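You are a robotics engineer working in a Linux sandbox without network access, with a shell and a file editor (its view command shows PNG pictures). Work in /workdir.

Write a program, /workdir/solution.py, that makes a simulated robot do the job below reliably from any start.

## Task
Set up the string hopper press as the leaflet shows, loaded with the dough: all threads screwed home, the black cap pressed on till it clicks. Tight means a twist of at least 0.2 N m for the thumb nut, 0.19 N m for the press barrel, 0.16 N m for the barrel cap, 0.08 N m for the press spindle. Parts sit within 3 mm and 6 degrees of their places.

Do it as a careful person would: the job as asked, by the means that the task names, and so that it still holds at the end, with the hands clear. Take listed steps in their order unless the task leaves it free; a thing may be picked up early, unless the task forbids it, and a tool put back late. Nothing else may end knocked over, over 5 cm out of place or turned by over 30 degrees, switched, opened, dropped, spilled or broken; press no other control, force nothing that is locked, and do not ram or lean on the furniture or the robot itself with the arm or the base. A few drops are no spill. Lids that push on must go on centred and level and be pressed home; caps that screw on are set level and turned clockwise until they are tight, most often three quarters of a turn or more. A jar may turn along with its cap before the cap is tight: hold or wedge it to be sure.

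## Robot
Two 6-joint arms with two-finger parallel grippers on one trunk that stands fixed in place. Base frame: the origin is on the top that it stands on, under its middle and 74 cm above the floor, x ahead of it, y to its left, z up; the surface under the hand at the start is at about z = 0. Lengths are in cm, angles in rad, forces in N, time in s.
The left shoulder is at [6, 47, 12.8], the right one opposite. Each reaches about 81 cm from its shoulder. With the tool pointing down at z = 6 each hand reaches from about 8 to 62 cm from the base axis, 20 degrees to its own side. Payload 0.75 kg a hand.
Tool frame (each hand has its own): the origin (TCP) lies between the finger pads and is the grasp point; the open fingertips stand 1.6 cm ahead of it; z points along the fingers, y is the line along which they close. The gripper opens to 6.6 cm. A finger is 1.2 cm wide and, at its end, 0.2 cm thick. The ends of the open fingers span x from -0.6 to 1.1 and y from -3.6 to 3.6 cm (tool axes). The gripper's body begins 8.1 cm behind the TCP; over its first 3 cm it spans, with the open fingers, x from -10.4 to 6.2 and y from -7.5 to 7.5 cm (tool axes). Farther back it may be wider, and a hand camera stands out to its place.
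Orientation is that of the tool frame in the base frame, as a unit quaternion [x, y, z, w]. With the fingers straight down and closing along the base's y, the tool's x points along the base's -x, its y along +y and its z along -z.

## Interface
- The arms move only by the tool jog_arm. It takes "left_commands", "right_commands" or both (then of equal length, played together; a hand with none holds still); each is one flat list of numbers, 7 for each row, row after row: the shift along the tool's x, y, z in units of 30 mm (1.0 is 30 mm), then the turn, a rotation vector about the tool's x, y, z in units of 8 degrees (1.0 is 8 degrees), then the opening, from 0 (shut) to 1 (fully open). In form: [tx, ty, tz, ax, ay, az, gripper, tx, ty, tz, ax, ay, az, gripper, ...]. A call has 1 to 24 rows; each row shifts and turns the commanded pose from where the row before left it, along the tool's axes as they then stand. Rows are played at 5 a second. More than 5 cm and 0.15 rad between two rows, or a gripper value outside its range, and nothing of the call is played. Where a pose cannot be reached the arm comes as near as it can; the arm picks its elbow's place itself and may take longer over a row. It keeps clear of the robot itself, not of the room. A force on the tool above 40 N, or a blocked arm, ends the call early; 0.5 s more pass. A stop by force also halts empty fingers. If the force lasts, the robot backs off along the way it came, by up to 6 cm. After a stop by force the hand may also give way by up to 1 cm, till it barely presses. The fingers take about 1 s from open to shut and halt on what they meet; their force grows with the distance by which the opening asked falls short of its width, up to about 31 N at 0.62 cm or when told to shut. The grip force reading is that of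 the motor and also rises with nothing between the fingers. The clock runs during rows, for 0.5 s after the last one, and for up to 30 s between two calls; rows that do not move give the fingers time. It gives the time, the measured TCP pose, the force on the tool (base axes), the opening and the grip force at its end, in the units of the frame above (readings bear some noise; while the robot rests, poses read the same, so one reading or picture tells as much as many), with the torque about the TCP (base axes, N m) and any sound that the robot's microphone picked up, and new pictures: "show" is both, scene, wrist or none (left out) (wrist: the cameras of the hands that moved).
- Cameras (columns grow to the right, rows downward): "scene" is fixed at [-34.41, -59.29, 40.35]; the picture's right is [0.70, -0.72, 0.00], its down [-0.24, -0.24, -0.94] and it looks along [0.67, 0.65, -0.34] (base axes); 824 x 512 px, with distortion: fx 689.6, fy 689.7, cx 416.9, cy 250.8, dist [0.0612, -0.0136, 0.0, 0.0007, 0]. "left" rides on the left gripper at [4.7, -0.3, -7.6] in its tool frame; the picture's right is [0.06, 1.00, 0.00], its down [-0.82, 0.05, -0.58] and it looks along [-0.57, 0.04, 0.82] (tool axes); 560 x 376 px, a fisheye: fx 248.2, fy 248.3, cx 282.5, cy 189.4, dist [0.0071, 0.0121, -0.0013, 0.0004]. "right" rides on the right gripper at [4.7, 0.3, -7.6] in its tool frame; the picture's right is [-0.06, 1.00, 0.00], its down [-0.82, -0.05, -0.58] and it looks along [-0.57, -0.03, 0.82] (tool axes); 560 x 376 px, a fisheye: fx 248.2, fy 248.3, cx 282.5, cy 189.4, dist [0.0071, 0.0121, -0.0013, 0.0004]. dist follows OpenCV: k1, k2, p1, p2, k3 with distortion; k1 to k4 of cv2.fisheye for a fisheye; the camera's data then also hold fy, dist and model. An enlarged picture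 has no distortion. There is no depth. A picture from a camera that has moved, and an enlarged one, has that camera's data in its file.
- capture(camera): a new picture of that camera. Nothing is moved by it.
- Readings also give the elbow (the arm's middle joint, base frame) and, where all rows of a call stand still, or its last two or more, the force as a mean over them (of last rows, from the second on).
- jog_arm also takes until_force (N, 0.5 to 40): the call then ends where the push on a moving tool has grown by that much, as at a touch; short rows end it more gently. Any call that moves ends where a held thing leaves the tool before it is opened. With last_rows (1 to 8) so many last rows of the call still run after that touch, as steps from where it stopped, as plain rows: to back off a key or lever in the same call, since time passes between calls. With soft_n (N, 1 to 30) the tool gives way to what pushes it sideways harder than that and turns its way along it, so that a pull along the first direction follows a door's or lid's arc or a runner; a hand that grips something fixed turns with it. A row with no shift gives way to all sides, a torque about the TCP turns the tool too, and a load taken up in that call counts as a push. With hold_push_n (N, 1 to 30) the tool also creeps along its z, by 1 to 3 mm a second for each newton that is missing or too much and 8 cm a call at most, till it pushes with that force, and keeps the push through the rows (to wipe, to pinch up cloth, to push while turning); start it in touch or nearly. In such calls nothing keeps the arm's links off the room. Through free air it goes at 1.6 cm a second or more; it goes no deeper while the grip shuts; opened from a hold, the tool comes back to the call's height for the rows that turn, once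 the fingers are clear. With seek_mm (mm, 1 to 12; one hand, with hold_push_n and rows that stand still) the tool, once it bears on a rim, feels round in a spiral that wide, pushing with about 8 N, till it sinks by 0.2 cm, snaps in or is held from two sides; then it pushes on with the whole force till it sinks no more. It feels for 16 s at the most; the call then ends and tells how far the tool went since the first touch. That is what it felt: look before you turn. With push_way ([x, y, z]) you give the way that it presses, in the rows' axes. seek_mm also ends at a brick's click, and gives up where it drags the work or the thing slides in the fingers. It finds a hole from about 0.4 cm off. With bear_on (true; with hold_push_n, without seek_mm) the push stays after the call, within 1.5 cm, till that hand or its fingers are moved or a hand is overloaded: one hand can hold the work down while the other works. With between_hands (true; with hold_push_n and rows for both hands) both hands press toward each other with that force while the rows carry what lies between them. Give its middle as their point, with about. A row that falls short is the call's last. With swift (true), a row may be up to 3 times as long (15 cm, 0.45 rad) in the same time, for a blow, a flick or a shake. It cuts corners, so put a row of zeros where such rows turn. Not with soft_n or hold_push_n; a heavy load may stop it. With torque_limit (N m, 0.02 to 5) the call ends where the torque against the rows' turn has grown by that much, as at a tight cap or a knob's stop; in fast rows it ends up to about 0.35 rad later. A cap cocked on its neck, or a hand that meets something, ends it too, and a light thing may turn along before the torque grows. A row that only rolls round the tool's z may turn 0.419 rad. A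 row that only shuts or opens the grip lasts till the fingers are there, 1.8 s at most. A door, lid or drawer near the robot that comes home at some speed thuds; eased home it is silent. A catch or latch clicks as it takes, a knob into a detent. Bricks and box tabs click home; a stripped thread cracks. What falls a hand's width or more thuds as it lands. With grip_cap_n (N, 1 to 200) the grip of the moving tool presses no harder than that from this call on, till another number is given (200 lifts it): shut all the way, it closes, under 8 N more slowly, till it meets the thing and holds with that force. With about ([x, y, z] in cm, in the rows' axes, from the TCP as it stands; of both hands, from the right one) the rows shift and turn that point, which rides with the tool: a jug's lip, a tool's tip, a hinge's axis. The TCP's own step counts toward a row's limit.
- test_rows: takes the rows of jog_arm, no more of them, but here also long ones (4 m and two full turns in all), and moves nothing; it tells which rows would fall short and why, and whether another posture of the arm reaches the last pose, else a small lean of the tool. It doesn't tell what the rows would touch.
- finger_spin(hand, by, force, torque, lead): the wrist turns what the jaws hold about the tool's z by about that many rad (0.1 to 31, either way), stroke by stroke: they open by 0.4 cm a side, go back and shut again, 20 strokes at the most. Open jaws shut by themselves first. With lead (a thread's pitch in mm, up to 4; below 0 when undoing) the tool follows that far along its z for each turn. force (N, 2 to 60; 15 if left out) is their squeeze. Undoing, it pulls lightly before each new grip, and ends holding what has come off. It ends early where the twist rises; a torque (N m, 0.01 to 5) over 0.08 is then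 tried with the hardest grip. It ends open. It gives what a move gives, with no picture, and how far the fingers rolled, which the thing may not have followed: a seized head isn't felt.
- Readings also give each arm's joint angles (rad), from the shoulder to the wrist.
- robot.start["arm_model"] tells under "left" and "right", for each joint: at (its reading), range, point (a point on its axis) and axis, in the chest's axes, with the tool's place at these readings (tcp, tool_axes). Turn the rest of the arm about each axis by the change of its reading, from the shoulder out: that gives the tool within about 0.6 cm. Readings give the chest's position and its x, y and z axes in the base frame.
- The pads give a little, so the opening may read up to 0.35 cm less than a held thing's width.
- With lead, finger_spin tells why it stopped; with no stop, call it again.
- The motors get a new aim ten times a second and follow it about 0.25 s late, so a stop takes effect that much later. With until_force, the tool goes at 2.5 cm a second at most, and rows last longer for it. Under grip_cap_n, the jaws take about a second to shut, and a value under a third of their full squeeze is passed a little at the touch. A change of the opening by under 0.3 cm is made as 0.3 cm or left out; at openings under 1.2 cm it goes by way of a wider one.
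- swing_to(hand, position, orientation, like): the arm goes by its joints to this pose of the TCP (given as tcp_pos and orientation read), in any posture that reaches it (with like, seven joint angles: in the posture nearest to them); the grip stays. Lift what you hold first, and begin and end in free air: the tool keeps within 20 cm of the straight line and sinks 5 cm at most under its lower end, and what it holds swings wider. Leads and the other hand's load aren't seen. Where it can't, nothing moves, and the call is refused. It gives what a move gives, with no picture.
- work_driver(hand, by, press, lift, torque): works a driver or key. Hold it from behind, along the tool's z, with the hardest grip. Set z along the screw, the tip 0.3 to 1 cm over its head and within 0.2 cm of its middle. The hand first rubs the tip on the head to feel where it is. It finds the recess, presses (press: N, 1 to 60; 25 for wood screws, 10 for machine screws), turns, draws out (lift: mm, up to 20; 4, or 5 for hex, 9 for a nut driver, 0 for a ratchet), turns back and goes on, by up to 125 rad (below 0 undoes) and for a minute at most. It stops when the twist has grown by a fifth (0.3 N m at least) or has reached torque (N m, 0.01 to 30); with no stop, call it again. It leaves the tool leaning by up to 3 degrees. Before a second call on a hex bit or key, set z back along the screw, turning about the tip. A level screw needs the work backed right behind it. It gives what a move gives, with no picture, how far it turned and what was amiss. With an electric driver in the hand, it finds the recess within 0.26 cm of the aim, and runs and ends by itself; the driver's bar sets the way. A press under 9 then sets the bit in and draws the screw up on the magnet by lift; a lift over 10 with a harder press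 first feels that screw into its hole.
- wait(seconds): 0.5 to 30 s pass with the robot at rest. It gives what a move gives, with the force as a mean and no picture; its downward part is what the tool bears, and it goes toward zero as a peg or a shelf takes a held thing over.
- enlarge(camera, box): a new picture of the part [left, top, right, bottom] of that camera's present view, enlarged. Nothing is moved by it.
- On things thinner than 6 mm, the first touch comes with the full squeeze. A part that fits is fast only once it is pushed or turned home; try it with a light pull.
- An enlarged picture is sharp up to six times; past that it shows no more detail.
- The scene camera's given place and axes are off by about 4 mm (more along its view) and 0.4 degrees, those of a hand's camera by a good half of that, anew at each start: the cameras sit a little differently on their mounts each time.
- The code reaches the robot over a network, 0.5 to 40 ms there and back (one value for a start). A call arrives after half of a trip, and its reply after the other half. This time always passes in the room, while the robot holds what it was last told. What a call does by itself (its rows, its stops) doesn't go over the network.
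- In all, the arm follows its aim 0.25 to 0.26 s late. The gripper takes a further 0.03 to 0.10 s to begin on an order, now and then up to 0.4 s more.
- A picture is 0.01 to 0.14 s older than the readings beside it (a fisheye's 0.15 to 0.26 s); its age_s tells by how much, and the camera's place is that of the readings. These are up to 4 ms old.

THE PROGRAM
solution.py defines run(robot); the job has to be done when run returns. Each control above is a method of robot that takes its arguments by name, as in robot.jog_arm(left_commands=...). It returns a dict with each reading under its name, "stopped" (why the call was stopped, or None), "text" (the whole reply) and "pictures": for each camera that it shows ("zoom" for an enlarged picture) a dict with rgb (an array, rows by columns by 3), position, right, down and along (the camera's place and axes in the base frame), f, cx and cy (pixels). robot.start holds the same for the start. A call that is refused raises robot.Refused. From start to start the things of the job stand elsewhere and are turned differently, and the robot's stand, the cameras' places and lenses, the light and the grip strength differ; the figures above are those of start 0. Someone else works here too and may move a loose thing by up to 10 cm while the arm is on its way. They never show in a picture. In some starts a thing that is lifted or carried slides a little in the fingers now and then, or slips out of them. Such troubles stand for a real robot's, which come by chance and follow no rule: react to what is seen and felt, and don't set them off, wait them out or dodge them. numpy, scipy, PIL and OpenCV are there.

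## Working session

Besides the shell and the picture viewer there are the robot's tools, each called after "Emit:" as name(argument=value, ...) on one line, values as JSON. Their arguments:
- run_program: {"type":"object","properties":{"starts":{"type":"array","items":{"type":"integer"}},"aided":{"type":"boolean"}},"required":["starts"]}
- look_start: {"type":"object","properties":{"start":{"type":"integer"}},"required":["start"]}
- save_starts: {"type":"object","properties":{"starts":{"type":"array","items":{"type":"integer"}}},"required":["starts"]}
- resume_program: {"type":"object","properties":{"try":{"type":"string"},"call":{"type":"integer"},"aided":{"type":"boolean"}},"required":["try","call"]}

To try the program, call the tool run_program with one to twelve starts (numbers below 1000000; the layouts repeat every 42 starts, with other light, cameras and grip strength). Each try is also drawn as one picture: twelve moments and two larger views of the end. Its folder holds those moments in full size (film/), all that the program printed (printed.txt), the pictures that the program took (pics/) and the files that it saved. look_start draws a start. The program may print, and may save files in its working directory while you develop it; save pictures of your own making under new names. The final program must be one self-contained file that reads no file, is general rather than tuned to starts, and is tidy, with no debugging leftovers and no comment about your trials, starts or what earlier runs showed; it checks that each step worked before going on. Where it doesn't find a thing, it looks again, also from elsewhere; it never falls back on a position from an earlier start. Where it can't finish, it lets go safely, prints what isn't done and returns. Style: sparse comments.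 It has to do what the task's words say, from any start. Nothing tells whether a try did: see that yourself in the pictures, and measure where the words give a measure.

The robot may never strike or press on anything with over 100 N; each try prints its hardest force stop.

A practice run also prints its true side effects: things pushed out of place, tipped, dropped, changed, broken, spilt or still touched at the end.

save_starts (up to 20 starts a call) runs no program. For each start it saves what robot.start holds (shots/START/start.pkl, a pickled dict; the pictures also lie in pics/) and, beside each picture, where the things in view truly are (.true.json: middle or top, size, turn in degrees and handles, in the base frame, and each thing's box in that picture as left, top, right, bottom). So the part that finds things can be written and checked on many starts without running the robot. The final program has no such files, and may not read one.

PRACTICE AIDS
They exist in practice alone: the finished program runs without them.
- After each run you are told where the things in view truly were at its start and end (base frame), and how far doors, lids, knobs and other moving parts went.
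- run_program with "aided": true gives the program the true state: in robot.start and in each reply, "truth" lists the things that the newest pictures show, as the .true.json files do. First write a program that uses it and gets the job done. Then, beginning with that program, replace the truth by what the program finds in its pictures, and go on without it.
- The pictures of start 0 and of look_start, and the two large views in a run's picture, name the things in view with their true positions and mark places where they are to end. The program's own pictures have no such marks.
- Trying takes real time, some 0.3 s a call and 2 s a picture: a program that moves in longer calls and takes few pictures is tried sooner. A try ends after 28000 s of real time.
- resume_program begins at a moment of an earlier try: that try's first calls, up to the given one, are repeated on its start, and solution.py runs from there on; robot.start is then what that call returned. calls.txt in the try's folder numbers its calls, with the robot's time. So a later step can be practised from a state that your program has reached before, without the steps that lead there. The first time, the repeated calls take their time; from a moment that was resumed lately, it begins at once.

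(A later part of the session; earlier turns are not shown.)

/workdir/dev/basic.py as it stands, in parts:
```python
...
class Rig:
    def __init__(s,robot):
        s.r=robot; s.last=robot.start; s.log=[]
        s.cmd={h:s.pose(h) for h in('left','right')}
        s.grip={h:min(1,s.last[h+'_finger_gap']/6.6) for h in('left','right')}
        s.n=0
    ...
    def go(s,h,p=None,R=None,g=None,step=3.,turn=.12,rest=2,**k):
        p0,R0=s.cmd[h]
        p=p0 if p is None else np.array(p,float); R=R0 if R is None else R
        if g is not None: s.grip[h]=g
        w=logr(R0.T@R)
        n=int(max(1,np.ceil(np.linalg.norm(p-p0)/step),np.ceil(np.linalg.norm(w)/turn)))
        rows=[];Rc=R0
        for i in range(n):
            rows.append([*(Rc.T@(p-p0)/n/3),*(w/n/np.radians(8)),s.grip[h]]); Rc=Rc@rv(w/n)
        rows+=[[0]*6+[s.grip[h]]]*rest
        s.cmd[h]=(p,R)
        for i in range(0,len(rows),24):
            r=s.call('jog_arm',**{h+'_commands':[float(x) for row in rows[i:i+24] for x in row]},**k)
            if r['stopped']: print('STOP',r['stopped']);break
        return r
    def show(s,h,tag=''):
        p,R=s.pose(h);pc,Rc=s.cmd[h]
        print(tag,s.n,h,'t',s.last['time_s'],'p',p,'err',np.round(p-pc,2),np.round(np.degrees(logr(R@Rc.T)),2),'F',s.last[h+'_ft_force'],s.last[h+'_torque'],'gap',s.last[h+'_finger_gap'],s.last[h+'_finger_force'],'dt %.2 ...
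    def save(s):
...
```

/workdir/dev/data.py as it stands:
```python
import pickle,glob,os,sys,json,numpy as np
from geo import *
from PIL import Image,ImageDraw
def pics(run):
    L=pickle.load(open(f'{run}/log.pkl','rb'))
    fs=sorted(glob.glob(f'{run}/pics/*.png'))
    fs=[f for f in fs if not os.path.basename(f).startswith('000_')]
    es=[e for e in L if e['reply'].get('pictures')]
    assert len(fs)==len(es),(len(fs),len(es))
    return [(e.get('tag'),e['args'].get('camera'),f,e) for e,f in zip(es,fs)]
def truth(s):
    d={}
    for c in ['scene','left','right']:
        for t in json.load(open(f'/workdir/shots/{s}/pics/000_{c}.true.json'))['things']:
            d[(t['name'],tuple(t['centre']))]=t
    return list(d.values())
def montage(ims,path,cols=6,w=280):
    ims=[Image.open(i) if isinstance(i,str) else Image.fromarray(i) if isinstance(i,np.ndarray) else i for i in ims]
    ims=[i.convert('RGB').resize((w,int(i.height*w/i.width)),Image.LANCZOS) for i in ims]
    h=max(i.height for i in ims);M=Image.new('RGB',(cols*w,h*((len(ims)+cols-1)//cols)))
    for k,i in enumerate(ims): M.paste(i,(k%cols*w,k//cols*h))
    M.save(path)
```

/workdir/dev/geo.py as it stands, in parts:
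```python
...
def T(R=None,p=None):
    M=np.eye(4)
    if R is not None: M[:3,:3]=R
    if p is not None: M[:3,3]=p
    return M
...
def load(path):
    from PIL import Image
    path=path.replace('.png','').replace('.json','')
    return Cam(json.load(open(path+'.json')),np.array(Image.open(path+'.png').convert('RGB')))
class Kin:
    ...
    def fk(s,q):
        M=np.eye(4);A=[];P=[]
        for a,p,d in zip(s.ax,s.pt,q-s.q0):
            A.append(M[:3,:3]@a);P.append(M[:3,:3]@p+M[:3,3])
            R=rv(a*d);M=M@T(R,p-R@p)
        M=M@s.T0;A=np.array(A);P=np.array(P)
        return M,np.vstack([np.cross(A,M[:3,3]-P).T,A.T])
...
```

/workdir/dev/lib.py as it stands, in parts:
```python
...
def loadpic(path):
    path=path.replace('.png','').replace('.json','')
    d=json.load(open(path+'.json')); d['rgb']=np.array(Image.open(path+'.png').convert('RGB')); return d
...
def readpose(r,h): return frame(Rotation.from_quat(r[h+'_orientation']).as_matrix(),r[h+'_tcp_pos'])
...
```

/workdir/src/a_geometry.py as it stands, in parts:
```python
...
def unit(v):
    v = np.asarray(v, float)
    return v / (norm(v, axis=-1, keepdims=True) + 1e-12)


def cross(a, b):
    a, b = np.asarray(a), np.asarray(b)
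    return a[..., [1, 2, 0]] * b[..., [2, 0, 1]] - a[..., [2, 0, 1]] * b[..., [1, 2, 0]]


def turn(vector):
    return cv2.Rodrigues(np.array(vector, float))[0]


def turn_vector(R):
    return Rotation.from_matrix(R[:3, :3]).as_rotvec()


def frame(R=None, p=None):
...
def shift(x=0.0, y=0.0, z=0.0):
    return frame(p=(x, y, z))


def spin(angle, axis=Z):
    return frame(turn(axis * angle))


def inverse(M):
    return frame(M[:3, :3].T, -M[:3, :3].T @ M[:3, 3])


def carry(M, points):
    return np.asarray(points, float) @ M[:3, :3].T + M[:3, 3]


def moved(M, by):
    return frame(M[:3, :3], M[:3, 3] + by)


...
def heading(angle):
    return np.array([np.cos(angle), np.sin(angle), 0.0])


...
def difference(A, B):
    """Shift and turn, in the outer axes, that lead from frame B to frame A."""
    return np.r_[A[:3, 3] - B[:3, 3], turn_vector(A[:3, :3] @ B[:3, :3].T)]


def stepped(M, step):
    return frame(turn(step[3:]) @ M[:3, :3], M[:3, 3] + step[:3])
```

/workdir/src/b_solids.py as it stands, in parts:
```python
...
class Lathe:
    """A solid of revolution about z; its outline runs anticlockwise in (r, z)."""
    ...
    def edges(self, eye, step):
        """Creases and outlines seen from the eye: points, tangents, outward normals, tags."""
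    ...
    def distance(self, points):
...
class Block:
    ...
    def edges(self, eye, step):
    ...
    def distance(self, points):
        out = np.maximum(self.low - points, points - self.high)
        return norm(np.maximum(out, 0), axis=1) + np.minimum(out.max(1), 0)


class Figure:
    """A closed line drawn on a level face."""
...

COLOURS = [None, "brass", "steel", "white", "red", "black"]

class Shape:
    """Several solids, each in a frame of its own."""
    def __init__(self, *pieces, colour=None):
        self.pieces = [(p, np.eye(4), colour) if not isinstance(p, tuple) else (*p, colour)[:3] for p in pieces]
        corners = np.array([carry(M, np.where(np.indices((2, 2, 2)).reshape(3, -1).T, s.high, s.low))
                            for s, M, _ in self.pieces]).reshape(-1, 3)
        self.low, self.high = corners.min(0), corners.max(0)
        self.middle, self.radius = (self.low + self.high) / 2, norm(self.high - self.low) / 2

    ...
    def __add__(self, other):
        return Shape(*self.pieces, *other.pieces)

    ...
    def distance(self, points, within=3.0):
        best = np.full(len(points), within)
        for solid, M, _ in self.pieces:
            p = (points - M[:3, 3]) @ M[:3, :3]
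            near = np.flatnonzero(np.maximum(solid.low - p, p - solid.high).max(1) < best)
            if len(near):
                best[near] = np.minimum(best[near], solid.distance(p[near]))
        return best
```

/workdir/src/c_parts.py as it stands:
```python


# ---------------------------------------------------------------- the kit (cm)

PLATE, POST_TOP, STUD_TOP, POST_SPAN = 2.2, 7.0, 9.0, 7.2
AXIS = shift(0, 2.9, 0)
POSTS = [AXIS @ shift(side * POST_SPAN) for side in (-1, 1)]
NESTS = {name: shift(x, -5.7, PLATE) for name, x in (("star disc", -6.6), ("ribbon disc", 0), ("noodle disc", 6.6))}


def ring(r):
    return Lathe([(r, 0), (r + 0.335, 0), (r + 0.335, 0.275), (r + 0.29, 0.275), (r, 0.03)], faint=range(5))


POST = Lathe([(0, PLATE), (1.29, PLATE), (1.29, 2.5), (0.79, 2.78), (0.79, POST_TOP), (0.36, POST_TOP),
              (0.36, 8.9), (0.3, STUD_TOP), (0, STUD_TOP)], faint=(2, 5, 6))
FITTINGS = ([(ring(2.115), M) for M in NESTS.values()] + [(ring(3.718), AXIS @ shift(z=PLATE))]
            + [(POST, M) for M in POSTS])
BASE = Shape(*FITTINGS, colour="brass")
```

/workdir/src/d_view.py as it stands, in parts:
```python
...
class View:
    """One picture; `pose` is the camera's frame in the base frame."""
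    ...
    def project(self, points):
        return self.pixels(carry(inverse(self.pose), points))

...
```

View /tmp/a.png

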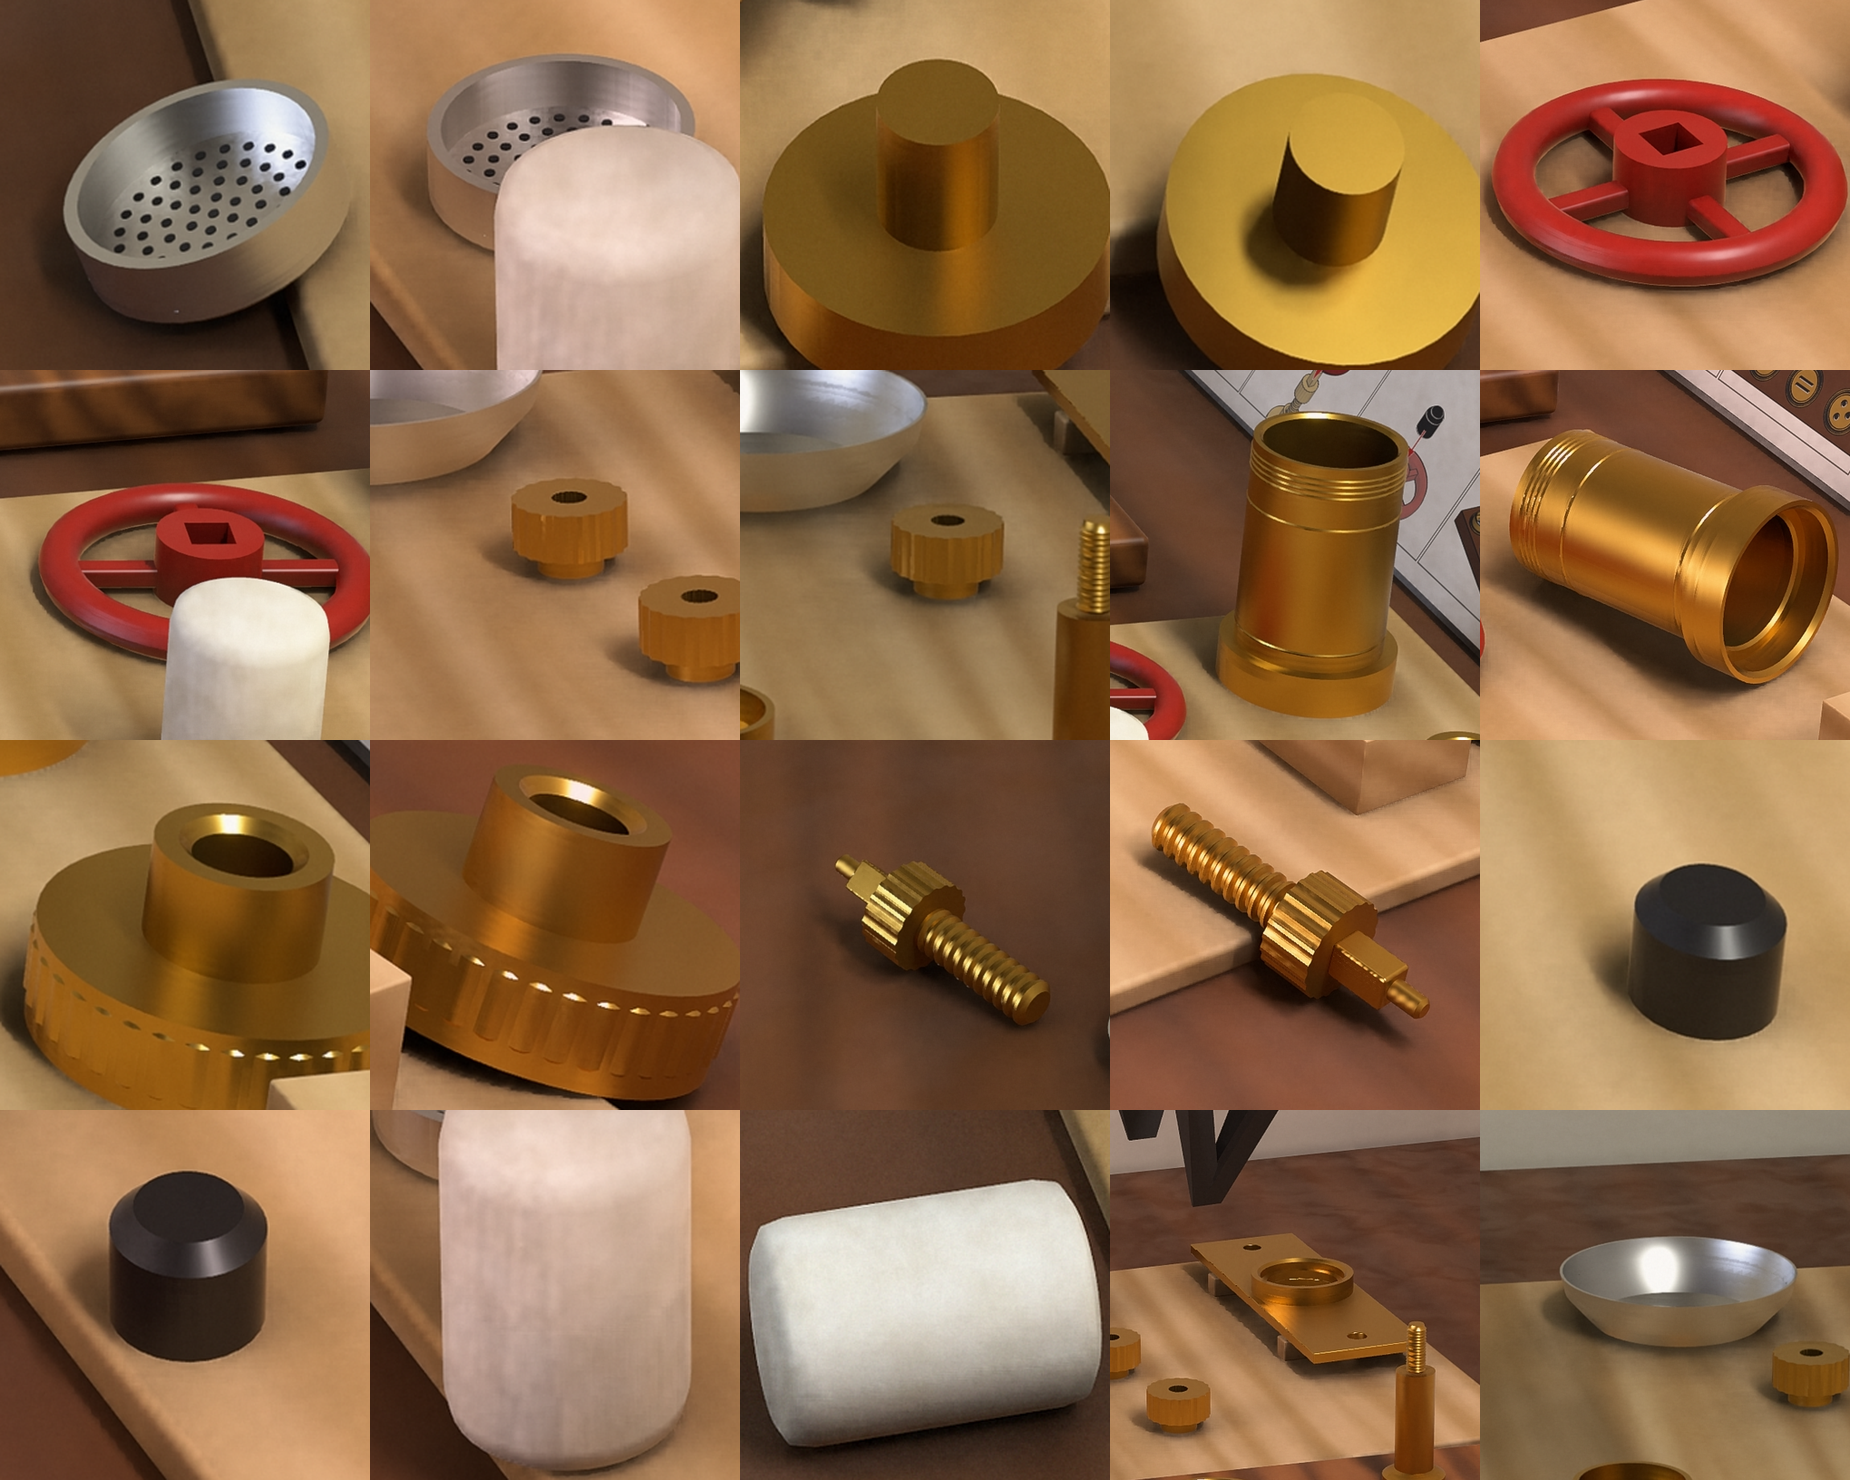

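```bash
cd /workdir; cat > /tmp/u.py <<'EOF'
import sys; sys.path.insert(0,'dev')
from lib import *
from geo import Kin
for run,s in (('011',8),('010',0),('010',5)):
    L=pickle.load(open(f'runs/{run}_start{s}/log.pkl','rb'))
    st=pickle.load(open(f'shots/{s}/start.pkl','rb'));h='right' if s==5 else 'left';K=Kin(st['arm_model'][h],np.array([0,0,12.8]))
    print([ (e['name'],e['last']['time_s']) for e in L[:8]])
    L=[e for e in L if 'qc' in e]
    C=np.array([e['qc'] for e in L]);Q=np.array([np.array(e['last'][h+'_joint angles'])[[0,1,3,4,5,6]] for e in L])
    tau=np.array([K.fk(q)[1].T@np.r_[np.array(e['last'][h+'_ft_force'])/100,e['last'][h+'_torque']] for q,e in zip(Q,L)])
    for j in range(6):
        a=np.polyfit((C-Q)[:,j],tau[:,j],1);print(' j',j,'k %.1f Nm/rad  tau0 %.2f  corr %.2f'%(-a[0],a[1],np.corrcoef((C-Q)[:,j],tau[:,j])[0,1]),'grid',np.abs(np.exp(2j*np.pi*Q[:,j]/(2*np.pi/4096)).mean()).round(2),np.angle(np.exp(2j*np.pi*Q[:,j]/(2*np.pi/4096)).mean()).round(2))
    D=np.array([np.array(e['last'][h+'_tcp_pos'])-K.fk(q)[0][:3,3] for q,e in zip(Q,L)]);print(' tcp-fk',D.mean(0),D.std(0))
for tag,h,f,e in pics('runs/005_start8')[8:14]:
    v=View(loadpic(f));print(e['args'].get('box'),v.f,v.centre,v.size,(inverse(readpose(e['last'],h))@v.pose)[:3,2])
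for tag,h,f,e in pics('runs/009_start8')[6:7]+pics('runs/010_start8')[:1]:
    v=View(loadpic(f));print(e['args'].get('box'),v.f,v.centre,v.size,(inverse(readpose(e['last'],h))@v.pose)[:3,2])
print(st['arm_model']['right']['axis'],st['pictures']['left'].keys(),st['pictures']['left']['f'],st['pictures']['left']['cx'])
EOF
python /tmp/u.py
```

```text
[('swing_to', 1.3), ('jog_arm', 2.1), ('jog_arm', 2.9), ('jog_arm', 3.6), ('jog_arm', 4.3), ('jog_arm', 5.1), ('jog_arm', 5.8), ('jog_arm', 6.6)]
 j 0 k 49.1 Nm/rad  tau0 -0.07  corr -0.62 grid 0.07 2.95
 j 1 k 67.9 Nm/rad  tau0 -1.26  corr -0.91 grid 0.1 -2.38
 j 2 k 59.3 Nm/rad  tau0 -0.51  corr -0.36 grid 0.1 -0.34
 j 3 k 38.4 Nm/rad  tau0 0.03  corr -0.64 grid 0.02 -2.23
 j 4 k 29.2 Nm/rad  tau0 -0.21  corr -0.27 grid 0.12 -1.76
 j 5 k 2.9 Nm/rad  tau0 -0.00  corr -0.45 grid 0.13 2.07
 tcp-fk [-0.003  0.009 -0.009] [0.029 0.023 0.031]
[('jog_arm', 1.6), ('jog_arm', 2.9), ('jog_arm', 5.0), ('swing_to', 5.8), ('jog_arm', 6.9), ('jog_arm', 7.8), ('enlarge', 7.8), ('jog_arm', 8.8)]
 j 0 k 58.3 Nm/rad  tau0 -0.01  corr -0.36 grid 0.72 0.83
 j 1 k 38.4 Nm/rad  tau0 -0.69  corr -0.51 grid 0.3 -1.64
 j 2 k 116.0 Nm/rad  tau0 -0.89  corr -0.32 grid 0.11 -1.84
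 j 3 k 13.6 Nm/rad  tau0 0.01  corr -0.18 grid 0.58 -0.13
 j 4 k 102.6 Nm/rad  tau0 -0.15  corr -0.40 grid 0.42 0.52
 j 5 k 2.7 Nm/rad  tau0 0.00  corr -0.32 grid 0.41 -0.76
 tcp-fk [-0.013  0.    -0.01 ] [0.023 0.023 0.033]
[('jog_arm', 3.2), ('jog_arm', 4.9), ('jog_arm', 7.6), ('swing_to', 8.4), ('jog_arm', 9.5), ('jog_arm', 10.5), ('enlarge', 10.5), ('jog_arm', 11.4)]
 j 0 k 56.8 Nm/rad  tau0 -0.06  corr -0.25 grid 0.69 -1.82
 j 1 k 37.7 Nm/rad  tau0 -0.73  corr -0.44 grid 0.16 -0.51
 j 2 k 50.9 Nm/rad  tau0 -0.91  corr -0.17 grid 0.18 1.71
 j 3 k 10.7 Nm/rad  tau0 -0.02  corr -0.15 grid 0.39 0.42
 j 4 k 67.5 Nm/rad  tau0 0.04  corr -0.30 grid 0.21 -0.34
 j 5 k 1.7 Nm/rad  tau0 -0.00  corr -0.19 grid 0.26 -2.64
 tcp-fk [ 0.001 -0.001 -0.004] [0.03  0.028 0.038]
[133, 0, 438, 254] [310. 310.] [272.2 407.3] [560 560] [-0.575  0.031  0.817]
[233, 47, 329, 143] [1207.9 1207.9] [288.2 788. ] [560 560] [-0.576  0.032  0.817]
[235, 49, 338, 152] [1137.7 1137.7] [258.4 732.4] [560 560] [-0.575  0.033  0.817]
[193, 8, 380, 195] [576.9 576.9] [266.4 545.8] [560 560] [-0.575  0.032  0.818]
[225, 40, 336, 151] [1034.7 1034.7] [289.9 721. ] [560 560] [-0.576  0.033  0.817]
[223, 36, 334, 146] [1026.9 1026.9] [300.  741.2] [560 560] [-0.576  0.033  0.817]
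[90, 0, 470, 300] [222.8 222.8] [285.9 353. ] [560 560] [-0.575  0.034  0.817]
[130, 0, 430, 300] [317.1 317.1] [286.2 370.4] [560 560] [-0.575  0.033  0.817]
[[0.0, 0.0, 1.0], [-0.5914, 0.8064, 0.0], [0.0, 0.0, 0.0], [-0.5914, 0.8064, 0.0], [0.7679, 0.5631, 0.3052], [-0.5912, 0.8065, -0.0007], [-0.0058, -0.0051, -1.0]] dict_keys(['position', 'right', 'down', 'along', 'f', 'cx', 'cy', 'fy', 'dist', 'model', 'age_s', 'rgb']) 248.2 282.5
```

```bash
cd /workdir; cat >> src/c_parts.py <<'EOF'
PLATE_SOLID = Shape(Block((-10.5, -9.4, 0), (10.5, 9.4, PLATE)))


def circle(r, at=(0, 0), count=24):
    a = np.arange(count) * 2 * np.pi / count
    return np.c_[np.cos(a), np.sin(a)] * r + at


def square(half):
    return half * np.array([(1, 1), (-1, 1), (-1, -1), (1, -1)])


CUP = Lathe([(0, 0), (2.0, 0), (2.0, 1.1), (1.8, 1.1), (1.8, 0.2), (0, 0.2)])
SHAPES = {
    "disc": Shape(CUP, colour="brass"),
    "steel disc": Shape(CUP, colour="steel"),
    "saucer": Shape(Lathe([(0, 0), (3.2, 0), (4.6, 2.0), (4.5, 2.0), (3.15, 0.1), (0, 0.1)]), colour="steel"),
    "bridge": Shape(Block((-8.8, -2.8, 0), (8.8, 2.8, 0.5)),
                    Lathe([(2.05, 0.5), (2.48, 0.5), (2.48, 1.4), (2.2, 1.4), (2.05, 1.25)]),
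                    *[Figure(circle(0.45, (x, 0)), 0.5) for x in (-POST_SPAN, POST_SPAN)], colour="brass"),
    "nut": Shape(Lathe([(0.42, 0), (0.8, 0), (0.8, 0.6), (1.38, 0.6), (1.38, 1.8), (0.42, 1.8)]), colour="brass"),
    "dough": Shape(Lathe([(0, 0), (1.35, 0), (1.6, 0.12), (1.7, 0.45), (1.7, 4.35), (1.6, 4.68), (1.35, 4.8), (0, 4.8)],
                         faint=range(8)), colour="white"),
    "barrel": Shape(Lathe([(2.6, 0), (2.85, 0), (2.85, 1.2), (2.4, 1.45), (2.4, 8.5), (2.2, 8.5), (2.06, 8.35),
                           (2.06, 1.0), (2.5, 1.0), (2.5, 0.12)]), colour="brass"),
    "piston": Shape(Lathe([(0, 0), (2.0, 0), (2.0, 1.2), (0.7, 1.2), (0.7, 2.8), (0, 2.8)]), colour="brass"),
    "cap": Shape(Lathe([(2.45, 0), (2.85, 0), (2.85, 1.65), (1.3, 1.65), (1.3, 3.3), (0.92, 3.3), (0.73, 3.1),
                        (0.73, 1.1), (2.45, 1.1)]), colour="brass"),
    "spindle": Shape(Lathe([(0, 0), (0.48, 0), (0.66, 0.2), (0.66, 4.3), (1.38, 4.3), (1.38, 5.7), (0, 5.7)]),
                     Block((-0.5, -0.5, 5.7), (0.5, 0.5, 7.3)),
                     Lathe([(0, 7.3), (0.33, 7.3), (0.33, 8.15), (0.2, 8.3), (0, 8.3)]), colour="brass"),
    "wheel": Shape(Lathe(circle(0.55, (3.55, 0.55), 16)), Lathe([(0, 0), (1.3, 0), (1.3, 1.6), (0, 1.6)]),
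                   Block((-3.1, -0.3, 0.3), (3.1, 0.3, 0.8)), Block((-0.3, -3.1, 0.3), (0.3, 3.1, 0.8)),
                   Figure(square(0.535), 1.6), colour="red"),
    "black cap": Shape(Lathe([(0.36, 0), (1.0, 0), (1.0, 1.3), (0.7, 1.6), (0, 1.6), (0, 1.1), (0.36, 1.1)]),
                       colour="black"),
}
EOF
cat > src/e_arm.py <<'EOF'


# ---------------------------------------------------------------- arms

class Trouble(Exception):
    """A step went wrong and may be tried again."""


UPPER_ARM, FOREARM, HAND, CROOK, WIDEST = 30.585, 29.97, 19.97, 0.1958, 6.6
LOWEST = np.array([-3.0, -1.75, 0.36, -2.2, 0.2, -3.0])
HIGHEST = np.array([3.0, 1.17, 3.0, 2.2, 2.16, 3.0])
LEVERS = np.array([45.0, 45, 35, 20, 20, 8])


def about_y(angle):
    return Rotation.from_rotvec(np.multiply.outer(angle, Y)).as_matrix()


def about_z(angle):
    return Rotation.from_rotvec(np.multiply.outer(angle, Z)).as_matrix()


class Arm:
    """One arm. Joints are as the motors read them; poses are where the tool truly is."""

    def __init__(self, robot, hand, arms):
        self.robot, self.hand, self.arms = robot, hand, arms
        self.side = 1 if hand == "left" else -1
        self.signs = np.array([-self.side, 1, 1, -self.side, 1, -self.side])
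        self.shoulder = np.add(robot.start["arm_model"][hand]["point"][1], robot.start["chest position"])
        self.faults = np.zeros(FAULTS.shape)
        self.read(robot.start)
        self.mount = inverse(self.bare(self.q)[0]) @ View(robot.start["pictures"][hand]).pose
        self.lens = View(robot.start["pictures"][hand])
        self.aim, self.drift, self.synced = self.q.copy(), np.zeros(6), False
        self.opening = self.gap / WIDEST
        self.load = None

    def read(self, reply):
        key = self.hand + "_"
        if key + "joint angles" not in reply:
            return
        q = np.delete(reply[key + "joint angles"], 2) * self.signs
        J = self.jacobian(q)[:3]
        miss = reply[key + "tcp_pos"] - self.bare(q)[0][:3, 3]
        self.q = q + J.T @ np.linalg.solve(J @ J.T + 1500 * np.eye(3), miss)
        self.gap, self.squeeze = reply[key + "finger_gap"], reply[key + "finger_force"]
        self.force = np.array(reply.get(key + "mean force", reply[key + "ft_force"]))
        self.twist = np.array(reply[key + "torque"])

    def bare(self, q):
        """Tool frames, elbows and wrists for ideal joints."""
        q = np.asarray(q, float)
        swivel = about_z(q[..., 0])
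        elbow = self.shoulder + UPPER_ARM * (swivel @ about_y(q[..., 1] + CROOK))[..., 2]
        R = swivel @ about_y(q[..., 1] + q[..., 2])
        wrist = elbow + FOREARM * R[..., 2]
        R = R @ about_z(q[..., 3]) @ about_y(q[..., 4]) @ about_z(q[..., 5])
        M = np.zeros(q.shape[:-1] + (4, 4))
        M[..., :3, :3], M[..., :3, 3], M[..., 3, 3] = R, wrist + HAND * R[..., 2], 1
        return M, elbow, wrist

    def true_joints(self, q, faults=None):
        return q + fault_terms(np.asarray(q, float)) @ (self.faults if faults is None else faults)

    def tool(self, q=None):
        return self.bare(self.true_joints(self.q if q is None else q))[0]

    def jacobian(self, q):
        M = self.bare(q + 1e-5 * np.eye(7, 6, -1))[0]
        w = (M[1:, :3, :3] @ M[0, :3, :3].T)[:, [2, 0, 1], [1, 2, 0]]
        return np.c_[M[1:, :3, 3] - M[0, :3, 3], w].T * 1e5

    def solve(self, M):
        """Joints for true tool poses, and whether they lie within the arm's range."""
        M = np.asarray(M)
        w = M[..., :3, 3] - HAND * M[..., :3, 2] - self.shoulder
        swivel = np.arctan2(w[..., 1], w[..., 0])
        bend = np.arccos(np.clip(((w ** 2).sum(-1) - UPPER_ARM ** 2 - FOREARM ** 2) / (2 * UPPER_ARM * FOREARM), -1, 1))
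        upper = (np.arctan2(norm(w[..., :2], axis=-1), w[..., 2])
                 - np.arctan2(FOREARM * np.sin(bend), UPPER_ARM + FOREARM * np.cos(bend)))
        R = np.swapaxes(about_z(swivel) @ about_y(upper + bend), -1, -2) @ M[..., :3, :3]
        ideal = np.stack([swivel, upper - CROOK, bend + CROOK, np.arctan2(R[..., 1, 2], R[..., 0, 2]),
                          np.arccos(np.clip(R[..., 2, 2], -1, 1)), np.arctan2(R[..., 2, 1], -R[..., 2, 0])], -1)
        q = ideal
        for _ in range(3):
            q = q + ideal - self.true_joints(q)
        return q, ((q > LOWEST) & (q < HIGHEST)).all(-1) & (bend > 0.05)

    def call(self, name, **arguments):
        try:
            reply = getattr(self.robot, name)(**arguments)
        except self.robot.Refused as refusal:
            raise Trouble(f"{name} was refused: {refusal}") from None
        for arm in self.arms:
            arm.read(reply)
        return reply

    def lose_aim(self):
        self.aim, self.drift, self.synced = self.q.copy(), np.zeros(6), False

    def sync(self):
        """In free air: names the present pose as the commanded one, so that it is known again."""
        if not self.synced:
            aim = self.q + self.play(self.q).mean(0)
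            M = self.bare(aim)[0]
            self.call("swing_to", hand=self.hand, position=M[:3, 3].tolist(),
                      orientation=Rotation.from_matrix(M[:3, :3]).as_quat().tolist(),
                      like=np.insert(aim * self.signs, 2, 0).tolist())
            self.aim, self.drift, self.synced = aim, np.zeros(6), True

    def play(self, q):
        """By how much the aim has to lead each joint before it slides down and before it slides up."""
        reach = UPPER_ARM * np.sin(q[1] + CROOK) + FOREARM * np.sin(q[1] + q[2])
        return 1e-3 * np.array([[-3, -8 - 0.72 * reach, -14, -3.5, -5, -4], [3, 0, 0, 3.5, 5, 4]])

    def send(self, aims, **options):
        """Plays joint aims as rows, one each fifth of a second."""
        reply = None
        while len(aims):
            rows, here, last = [], self.bare(self.aim)[0], self.aim
            while len(aims) and len(rows) < 24:
                for share in 0.7 ** np.arange(12):
                    aim = last + share * (aims[0] - last)
                    step = inverse(here) @ self.bare(aim)[0]
                    if norm(step[:3, 3]) < 4.8 and norm(turn_vector(step)) < 0.147:
                        break
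                aims = aims[1:] if share == 1 else aims
                rows.append([*(step[:3, 3] / 3), *(turn_vector(step) / (8 * DEG)), self.opening])
                here, last = here @ step, aim
            reply = self.call("jog_arm", **{self.hand + "_commands": np.ravel(rows).tolist()}, **options)
            self.aim = last
            if reply["stopped"] or "as far as the arm can" in reply["text"]:
                self.lose_aim()
                raise Trouble(f"the {self.hand} arm was stopped: {reply['stopped'] or 'out of reach'}")
        return reply

    def follow(self, path, speed=3.0, **options):
        """Moves through joint waypoints at up to `speed` cm a row, leading each joint by its friction."""
        points = [self.q]
        for q in path:
            points += list(np.linspace(points[-1], q, 2 + int(abs(q - points[-1]).max() / 0.03))[1:])
        points = np.array(points)
        M = self.bare(points)[0]
        turns = Rotation.from_matrix(np.swapaxes(M[1:, :3, :3], 1, 2) @ M[:-1, :3, :3]).magnitude()
        cost = np.r_[0, np.cumsum(np.maximum(norm(np.diff(M[:, :3, 3], axis=0), axis=1) / speed, turns / 0.135) + 1e-9)]
        count = int(cost[-1] + 1)
        pace = np.r_[0.3, 0.7, np.ones(count - 2), 0.7, 0.3] if count > 2 else np.ones(count)
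        marks = np.cumsum(pace) / pace.sum() * cost[-1]
        aims, lead, before = [], self.aim - self.q, self.q
        for q in np.stack([np.interp(marks, cost, joint) for joint in points.T], 1):
            low, high = self.play(q) + self.drift
            lead = np.where(q - before > 3e-4, high, np.where(q - before < -3e-4, low, np.clip(lead, low, high)))
            aims.append(q + lead)
            before = q
        return self.send(aims + aims[-1:], **options)

    def line(self, goal, speed=1.5, **options):
        start = self.tool()
        step = difference(goal, start)
        shares = np.linspace(0, 1, 2 + int(norm(step[:3]) / 1.5 + norm(step[3:]) / 0.15))[1:]
        path, reached = self.solve([stepped(start, share * step) for share in shares])
        if not reached[-1] or abs(np.diff(np.r_[[self.q], path], axis=0)).max() > 1.0:
            raise Trouble("a straight move leaves the arm's range")
        return self.follow(path, speed, **options)

    def rest(self, rows=1):
        """Takes the strain off the joints, so that they stop creeping."""
        return self.send([self.q + self.play(self.q).mean(0) + self.drift] * rows)

    def settle(self, goal, point=(0, 0, 0), across=0.05, along=0.1, angle=0.01, tries=10, way=Z):
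        """Nudges a few joints at a time until a point of the tool is at its goal."""
        stalls, edge = np.zeros(6), np.zeros(6)
        subsets = np.indices((2,) * 6).reshape(6, -1).T[1:]
        W = np.diag([1 / across] * 3 + [1 / angle] * 3)
        W[:3, :3] += np.outer(way, way) * (1 / along - 1 / across)
        for attempt in range(tries + 1):
            here = self.tool()
            miss = W @ difference(goal @ frame(p=point), here @ frame(p=point))
            if norm(miss) < 1.25 or attempt == tries:
                return norm(miss) < 2.5
            J = self.jacobian(self.q)
            J[:3] += cross(J[3:].T, here[:3, :3] @ point).T
            A = (W @ J) * subsets[:, None, :]
            At = np.swapaxes(A, 1, 2)
            steps = np.linalg.solve(At @ A + 300 * np.eye(6), (At @ miss)[..., None])
            scatter = (A ** 2).sum((1, 2)) * 0.0007 ** 2
            want = steps[(((A @ steps)[..., 0] - miss) ** 2).sum(1).__add__(scatter).argmin(), :, 0]
            low, high = self.play(self.q) + self.drift
            middle, width, ways, before = (low + high) / 2, (high - low) / 2, np.sign(want), self.q
            lead = np.where(ways == edge, self.aim - before + ways * stalls * 0.12 * width,
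                            middle + ways * width * np.where(abs(want) > 0.006, 0.9, 0.65))
            lead = np.clip(np.where(ways == 0, middle, lead), middle - 4 * width, middle + 4 * width)
            self.send([before + want + lead] * 2)
            slid = (self.q - before) * ways > 0.001
            self.drift += np.where(slid, 0.2 * (self.aim - self.q - middle - ways * width), 0)
            stalls, edge = np.where(slid | (ways != edge), 0, stalls) + (~slid), ways

    def grip(self, gap, force=None, rows=1):
        self.opening = float(np.clip(gap / WIDEST, 0, 1))
        return self.send([self.aim] * rows, **({} if force is None else {"grip_cap_n": force}))

    def picture(self, points=None, margin=8, smallest=70):
        """A fisheye picture, or an enlarged one of the box round some points."""
        if points is None:
            view = View(self.call("capture", camera=self.hand)["pictures"][self.hand])
        else:
            self.lens.pose = self.tool() @ self.mount
            pixels = np.clip(self.lens.project(points), 0, self.lens.size)
            half = np.clip(np.ptp(pixels, axis=0).max() / 2 + margin, smallest / 2, 150)
            middle = np.clip((pixels.min(0) + pixels.max(0)) / 2, half, self.lens.size - half)
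            box = np.r_[middle - half, middle + half].round().astype(int).tolist()
            view = View(self.call("enlarge", camera=self.hand, box=box)["pictures"]["zoom"])
        view.pose, view.q, view.gap = self.tool() @ self.mount, self.q, self.gap
        return view


FAULTS = np.array([0.03] * 6)


def fault_terms(q):
    """How each fault of the arm shows in each joint."""
    return np.broadcast_to(np.eye(6), q.shape[:-1] + (6, 6))
EOF
cat > src/f_room.py <<'EOF'


# ---------------------------------------------------------------- keeping clear

def finger_balls():
    balls, back = [], 0.12
    while back < 9:
        r = min(0.12 + 0.19 * back, 1.25)
        half = min(0.5 + 0.31 * back, 2.75) - 0.8 * r
        for x in np.linspace(-half, half, 2 + int(2 * half / max(0.35, 1.3 * r))):
            balls.append((0.35 + x, r + min(0.1 * back, 0.7), 1.6 - back, r))
        back += max(0.3, 1.1 * r)
    return np.array(balls)


FINGER = finger_balls()
HAND_BALLS = np.array([(x, y, -10.0, 2.0) for x in (-1.2, 1.2) for y in (-6, -3, 0, 3, 6)]
                      + [(5.2, 0, -8.0, 1.4), (-5.0, 0, -13.5, 2.2), (0, 0, -13.5, 3.0), (0, 0, -17, 3.2), (0, 0, -20.5, 3.6)]
                      + [(x, y, z, 2.0) for x, z in ((-9.6, -11.8), (-7.6, -13)) for y in (-1, 1)])


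def hand_balls(gap):
    fingers = FINGER + (0, gap / 2, 0, 0)
    return np.r_[fingers, fingers * (1, -1, 1, 1), HAND_BALLS]


def surface_balls(shape, spacing=0.8):
    """Points spread over a shape, as balls of no size."""
    points = np.concatenate([shape.edges(shape.middle + 40 * unit(way), spacing)[0]
                             for way in ((1, 0.1, 0.5), (-1, 0.1, -0.5), (0.1, 1, -0.5), (0.1, -1, 0.5))])
    points = points[np.unique(np.round(points / spacing * 1.5), axis=0, return_index=True)[1]]
    return np.c_[points, np.zeros(len(points))]


BOARDS = [Block((20.5, y, 0), (50.5, y + 27, 0.9)) for y in (20.4, -34.6)]
BATTENS = [Block((42.7, y - 0.4, 0.9), (49.3, y + 0.4, 1.9)) for y in (32.5, 42.5)]
STAND = Block((42.8, -31.2, 0.9), (47.2, -26.8, 3.3))
FURNITURE = Shape(*BOARDS, *BATTENS, STAND, Block((-60, 67.9, 0), (90, 90, 99)), Block((72, -90, 0), (90, 90, 99)),
                  (Block((0, -22.3, 0), (12, 22.3, 29)), shift(53.8, 6.4) @ spin(35 * DEG, Y)))
POLE = Shape(Lathe([(0, 0), (5.6, 0), (5.6, 5), (4.2, 5), (4.2, 11), (0, 11)]),
             (Lathe([(0, 0), (2.6, 0), (2.6, 70), (0, 70)]), shift(z=9) @ spin(-15 * DEG, Y)))
ARM_FOOT = Shape(Lathe([(0, 0), (11, 0), (11, 2.2), (7.5, 2.2), (7.5, 8), (6, 16), (0, 16)]))


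class Thing:
    def __init__(self, name, kind, pose):
        self.name, self.kind, self.pose, self.shape = name, kind, pose, SHAPES[kind]

    def solid(self):
        return self.shape.placed(self.pose)

    def middle(self):
        return carry(self.pose, self.shape.middle)


class Room:
    """All that the arms must keep clear of."""

    def __init__(self, arms):
        self.arms, self.things, self.anchor, self.base = arms, {}, np.eye(4), None
        self.trunk = POLE + Shape(*[piece for arm in arms
                                    for piece in ARM_FOOT.placed(frame(p=arm.shoulder * (1, 1, 0))).pieces])

    def loose(self, skip=()):
        pieces = [piece for thing in self.things.values() if thing not in skip and thing.pose is not None
                  for piece in thing.solid().pieces]
        if self.base is not None and "base" not in skip:
            pieces += (BASE + PLATE_SOLID).placed(self.base).pieces
        return pieces

    def solids(self, skip=()):
        return Shape(*self.trunk.pieces, *FURNITURE.placed(self.anchor).pieces, *self.loose(skip))

    def link_balls(self, arm, q):
        _, elbow, wrist = arm.bare(arm.true_joints(q))
        balls = [(arm.shoulder + s * (elbow - arm.shoulder), 5.0) for s in (0.5, 0.67, 0.84, 1)]
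        balls += [(elbow + s * (wrist - elbow), 3.8) for s in (0.17, 0.34, 0.5, 0.67, 0.84)]
        return np.stack([np.c_[centre, np.full(len(q), r)] for centre, r in balls], 1)

    def clearance(self, arm, q, balls, solids, most=2.5, links=True):
        """How far the hand (and the arm) stays from everything, for each set of joints."""
        q = np.atleast_2d(q)
        M = arm.tool(q)
        placed = np.einsum("nij,bj->nbi", M[:, :3, :3], balls[:, :3]) + M[:, None, :3, 3]
        placed = np.concatenate([placed, np.broadcast_to(balls[:, 3:], placed.shape[:2] + (1,))], 2)
        if links:
            placed = np.concatenate([placed, self.link_balls(arm, q)], 1)
        flat = placed.reshape(-1, 4)
        room = np.minimum(solids.distance(flat[:, :3], flat[:, 3] + most), flat[:, 2]) - flat[:, 3]
        room = room.reshape(len(q), -1).min(1)
        for other in self.arms:
            if other is not arm and links:
                M = other.tool()
                theirs = np.r_[self.link_balls(other, other.q[None])[0],
                               [(*carry(M, (x, 0, z)), r) for x, z, r in ((0, -3, 6), (-2, -11, 10), (0, -19, 4))]]
                big = placed[:, placed[0, :, 3] > 1.2][:, :, None]
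                room = np.minimum(room, (norm(big[..., :3] - theirs[:, :3], axis=3) - big[..., 3] - theirs[:, 3]).min((1, 2)))
        return room

    def body(self, arm, gap=None):
        balls = hand_balls(arm.gap if gap is None else gap)
        if arm.load:
            own = surface_balls(arm.load.shape)
            balls = np.r_[balls, np.c_[carry(arm.load.in_hand, own[:, :3]), own[:, 3]]]
        return balls

    def route(self, arm, goal, margin=1.5):
        """Joint waypoints to a goal that keep a margin from everything."""
        balls, solids = self.body(arm), self.solids()
        ends = np.array([arm.q, goal])
        tight = np.minimum(self.clearance(arm, ends, balls, solids), margin) - 0.15

        def span(a, b):
            return norm((a - b) * LEVERS, axis=-1)

        def free(a, b):
            q = np.linspace(a, b, 2 + int(span(a, b) / 1.5))
            need = np.minimum(margin, np.minimum(*[t + 0.12 * span(q, end) for t, end in zip(tight, ends)]))
            return all((self.clearance(arm, q[k::3], balls, solids) >= need[k::3]).all() for k in range(min(3, len(q))))

        def raised(q):
            M = arm.tool(q)
            lifts = [moved(M, height * way) for height in (3, 6, 10, 15, 21) for way in (Z, unit(Z - M[:3, 2]))]
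            solved, reached = arm.solve(lifts)
            bent = [q - np.array([0, a, b, 0, c, 0]) for a, b, c in
                    ((0.12, 0, 0), (0.3, 0, 0), (0.5, 0, 0), (0.3, -0.3, 0), (0.5, -0.4, 0), (0, 0.3, -0.3), (0, 0.6, -0.6))]
            return [q] + [w for w in [*solved[reached], *bent] if (w > LOWEST).all() and (w < HIGHEST).all()]

        if free(arm.q, goal):
            return [goal]
        outs, ins, known = raised(arm.q), raised(goal), {}
        middle = np.array([0, 0.05, 1.35, 0, 1.74, 0]) + (arm.q + goal) / 2 * (1, 0, 0, 0, 0, 1)
        ways = [[a, b] for a in outs for b in ins] + [[a, middle, b] for a in outs for b in ins]
        for way in sorted(ways, key=lambda w: sum(map(span, [arm.q] + w, w + [goal]))):
            legs = list(zip([arm.q] + way, way + [goal]))
            for a, b in [legs[0], legs[-1]] + legs[1:-1]:
                key = a.tobytes() + b.tobytes()
                if key not in known:
                    known[key] = free(a, b)
                if not known[key]:
                    break
            else:
                return way + [goal]
        raise Trouble("no free way for the arm")

    def travel(self, arm, goal, speed=3.0):
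        arm.sync()
        arm.follow(self.route(arm, goal), speed)


def strain(q):
    """A cost that grows toward the limits of the joints and for a stretched or folded arm."""
    room = np.minimum(q - LOWEST, HIGHEST - q)
    return (np.maximum(1 - room / (0.2, 0.2, 0.55, 0.5, 0.25, 0.25), 0) ** 2).sum(-1) * 3 + 0.3 * q[..., 3] ** 2


def downward(roll, lean=0.0, toward=0.0):
    """Tool axes: the camera on the side `roll`, the fingers leaning out toward `toward`."""
    return turn(cross(heading(toward), Z) * lean) @ np.array([heading(roll), cross(-Z, heading(roll)), -Z]).T


def vantage(room, arm, target, at=(1.0, 0, 9.0), leans=(0, 20, 40), liking=None, margin=2.0):
    """Joints that bring a point to the place `at` of the tool frame."""
    out = np.arctan2(*(target - arm.shoulder)[1::-1])
    axes = np.array([downward(roll, lean * DEG, toward) for roll in np.arange(16) * np.pi / 8 for lean in leans
                     for toward in (out + np.arange(8) * np.pi / 4 if lean else [0])])
    M = np.array([frame(R, target - R @ at) for R in axes])
    q, reached = arm.solve(M)
    cost = strain(q) + 2 * np.arccos(np.clip(-axes[:, 2, 2], -1, 1)) + norm((q - arm.q) * LEVERS, axis=1) / 60
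    cost = cost + (liking(M) if liking else 0)
    order = [k for k in np.argsort(cost) if reached[k]]
    balls, solids = room.body(arm), room.solids()
    for first in range(0, len(order), 16):
        some = q[order[first:first + 16]]
        clear = room.clearance(arm, some, balls, solids) >= margin
        if clear.any():
            return some[clear.argmax()]
    return None
EOF
python - <<'EOF'
t=open('/workdir/src/b_solids.py').read()
t=t.replace('''        best = np.full(len(points), within)
        for solid, M, _ in self.pieces:
            p = (points - M[:3, 3]) @ M[:3, :3]
            near = np.flatnonzero(np.maximum(solid.low - p, p - solid.high).max(1) < best)
            if len(near):
                best[near] = np.minimum(best[near], solid.distance(p[near]))
''','''        best = np.full(len(points), within, float)
        low, high = points - best[:, None], points + best[:, None]
        close = ((self.boxes[:, 0] < high.max(0)) & (self.boxes[:, 1] > low.min(0))).all(1)
        for k in np.flatnonzero(close):
            (solid, M, _), box = self.pieces[k], self.boxes[k]
            near = np.flatnonzero((low[:, 2] < box[1, 2]) & (high[:, 0] > box[0, 0]) & (low[:, 0] < box[1, 0])
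                                  & (high[:, 1] > box[0, 1]) & (low[:, 1] < box[1, 1]))
            if len(near):
                best[near] = np.minimum(best[near], solid.distance((points[near] - M[:3, 3]) @ M[:3, :3]))
''')
t=t.replace('''        corners = np.array([carry(M, np.where(np.indices((2, 2, 2)).reshape(3, -1).T, s.high, s.low))
                            for s, M, _ in self.pieces]).reshape(-1, 3)
        self.low, self.high = corners.min(0), corners.max(0)
''','''        corners = np.array([carry(M, np.where(CORNERS, solid.high, solid.low)) for solid, M, _ in self.pieces])
        self.boxes = np.stack([corners.min(1), corners.max(1)], 1)
        self.low, self.high = corners.min((0, 1)), corners.max((0, 1))
        self.corners = np.where(CORNERS, self.high, self.low)
''')
t=t.replace('COLOURS = [','CORNERS = np.indices((2, 2, 2)).reshape(3, -1).T\nCOLOURS = [')
open('/workdir/src/b_solids.py','w').write(t)
t=open('/workdir/src/e_arm.py').read()
t=t.replace("want = steps[(((A @ steps)[..., 0] - miss) ** 2).sum(1).__add__(scatter).argmin(), :, 0]","want = steps[np.argmin((((A @ steps)[..., 0] - miss) ** 2).sum(1) + scatter), :, 0]")
open('/workdir/src/e_arm.py','w').write(t)
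EOF
cat > dev/fake.py <<'EOF'
from lib import *
class Fake:
    class Refused(Exception): pass
    def __init__(s,n): s.start=pickle.load(open(f'/workdir/shots/{n}/start.pkl','rb'))
def rig(n):
    r=Fake(n);arms=[];arms+=[Arm(r,h,arms) for h in('left','right')];return r,arms,Room(arms)
EOF
cat > /tmp/t.py <<'EOF'
import sys; sys.path.insert(0,'dev')
from fake import *
for s,run,k in ((0,'009',0),(19,'009',1)):
    r,arms,room=rig(s);a=arms[k];L=pickle.load(open(f'runs/{run}_start{s}/log.pkl','rb'));D=[]
    for e in L:
        q=np.delete(e['last'][a.hand+'_joint angles'],2)*a.signs;D.append(difference(a.bare(q)[0],readpose(e['last'],a.hand)))
        q2,ok=a.solve(a.bare(q)[0]); assert abs(q2-q).max()<1e-6,(q,q2)
    print(np.mean(D,0),np.std(D,0),a.mount[:3,3])
print(len(FINGER),len(hand_balls(3)))
for s in range(20):
    T={t['name']:t for t in truth(s)};print(s,T.get('press bridge',{}).get('centre'),T['press base']['centre'][:2],T['press base']['yaw'],end=' | ')
t0=time.time();q=vantage(room,arms[0],np.array([10,30,1.]));print(q,time.time()-t0);print(room.route(arms[0],q),time.time()-t0)
EOF
python /tmp/t.py
```

```text
[-0.036  0.016 -0.009  0.001  0.001 -0.001] [0.03  0.026 0.029 0.001 0.001 0.001] [ 4.665 -0.255 -7.512]
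[-0.023 -0.058  0.009  0.     0.001  0.   ] [0.026 0.022 0.028 0.001 0.001 0.001] [ 4.687  0.346 -7.605]
48 115
0 [46.0, 37.5, 2.6] [29.8, 6.9] -94.0 | 1 [46.0, 27.5, 2.6] [35.8, -4.1] -97.0 | 2 [46.0, 37.5, 2.6] [41.2, 7.4] -91.0 | 3 [46.0, 27.5, 2.6] [37.7, -4.0] 10.0 | 4 [46.0, 27.5, 2.6] [34.6, -3.5] -88.0 | 5 [46.0, 27.5, 2.6] [37.8, -3.7] 4.0 | 6 [46.0, 27.5, 2.6] [38.3, -3.0] -90.0 | 7 [45.9, 36.1, 2.6] [30.4, 6.8] -179.0 | 8 [46.0, 37.5, 2.6] [33.7, 6.1] -90.0 | 9 [46.0, 37.5, 2.6] [33.1, 5.9] 9.0 | 10 [46.0, 27.5, 2.6] [34.8, -3.9] -90.0 | 11 [46.0, 37.5, 2.6] [37.6, 6.8] -175.0 | 12 [41.0, 37.5, 2.6] [35.5, 6.8] -90.0 | 13 [46.0, 27.5, 2.6] [32.8, -3.4] 167.0 | 14 [46.0, 37.5, 2.6] [39.5, 5.6] -92.0 | 15 [41.0, 37.5, 2.6] [32.9, 6.4] -97.0 | 16 [46.0, 32.5, 2.6] [38.7, 1.7] -95.0 | 17 [46.0, 27.5, 2.6] [32.2, -4.5] 0.0 | 18 [41.0, 37.5, 2.6] [34.3, 5.6] -95.0 | 19 [46.0, 27.5, 2.6] [30.7, -2.3] -177.0 | [-1.331 -0.495  2.48   0.     1.157 -0.153] 0.014582157135009766
[array([-1.331, -0.495,  2.48 ,  0.   ,  1.157, -0.153])] 0.022883892059326172
```

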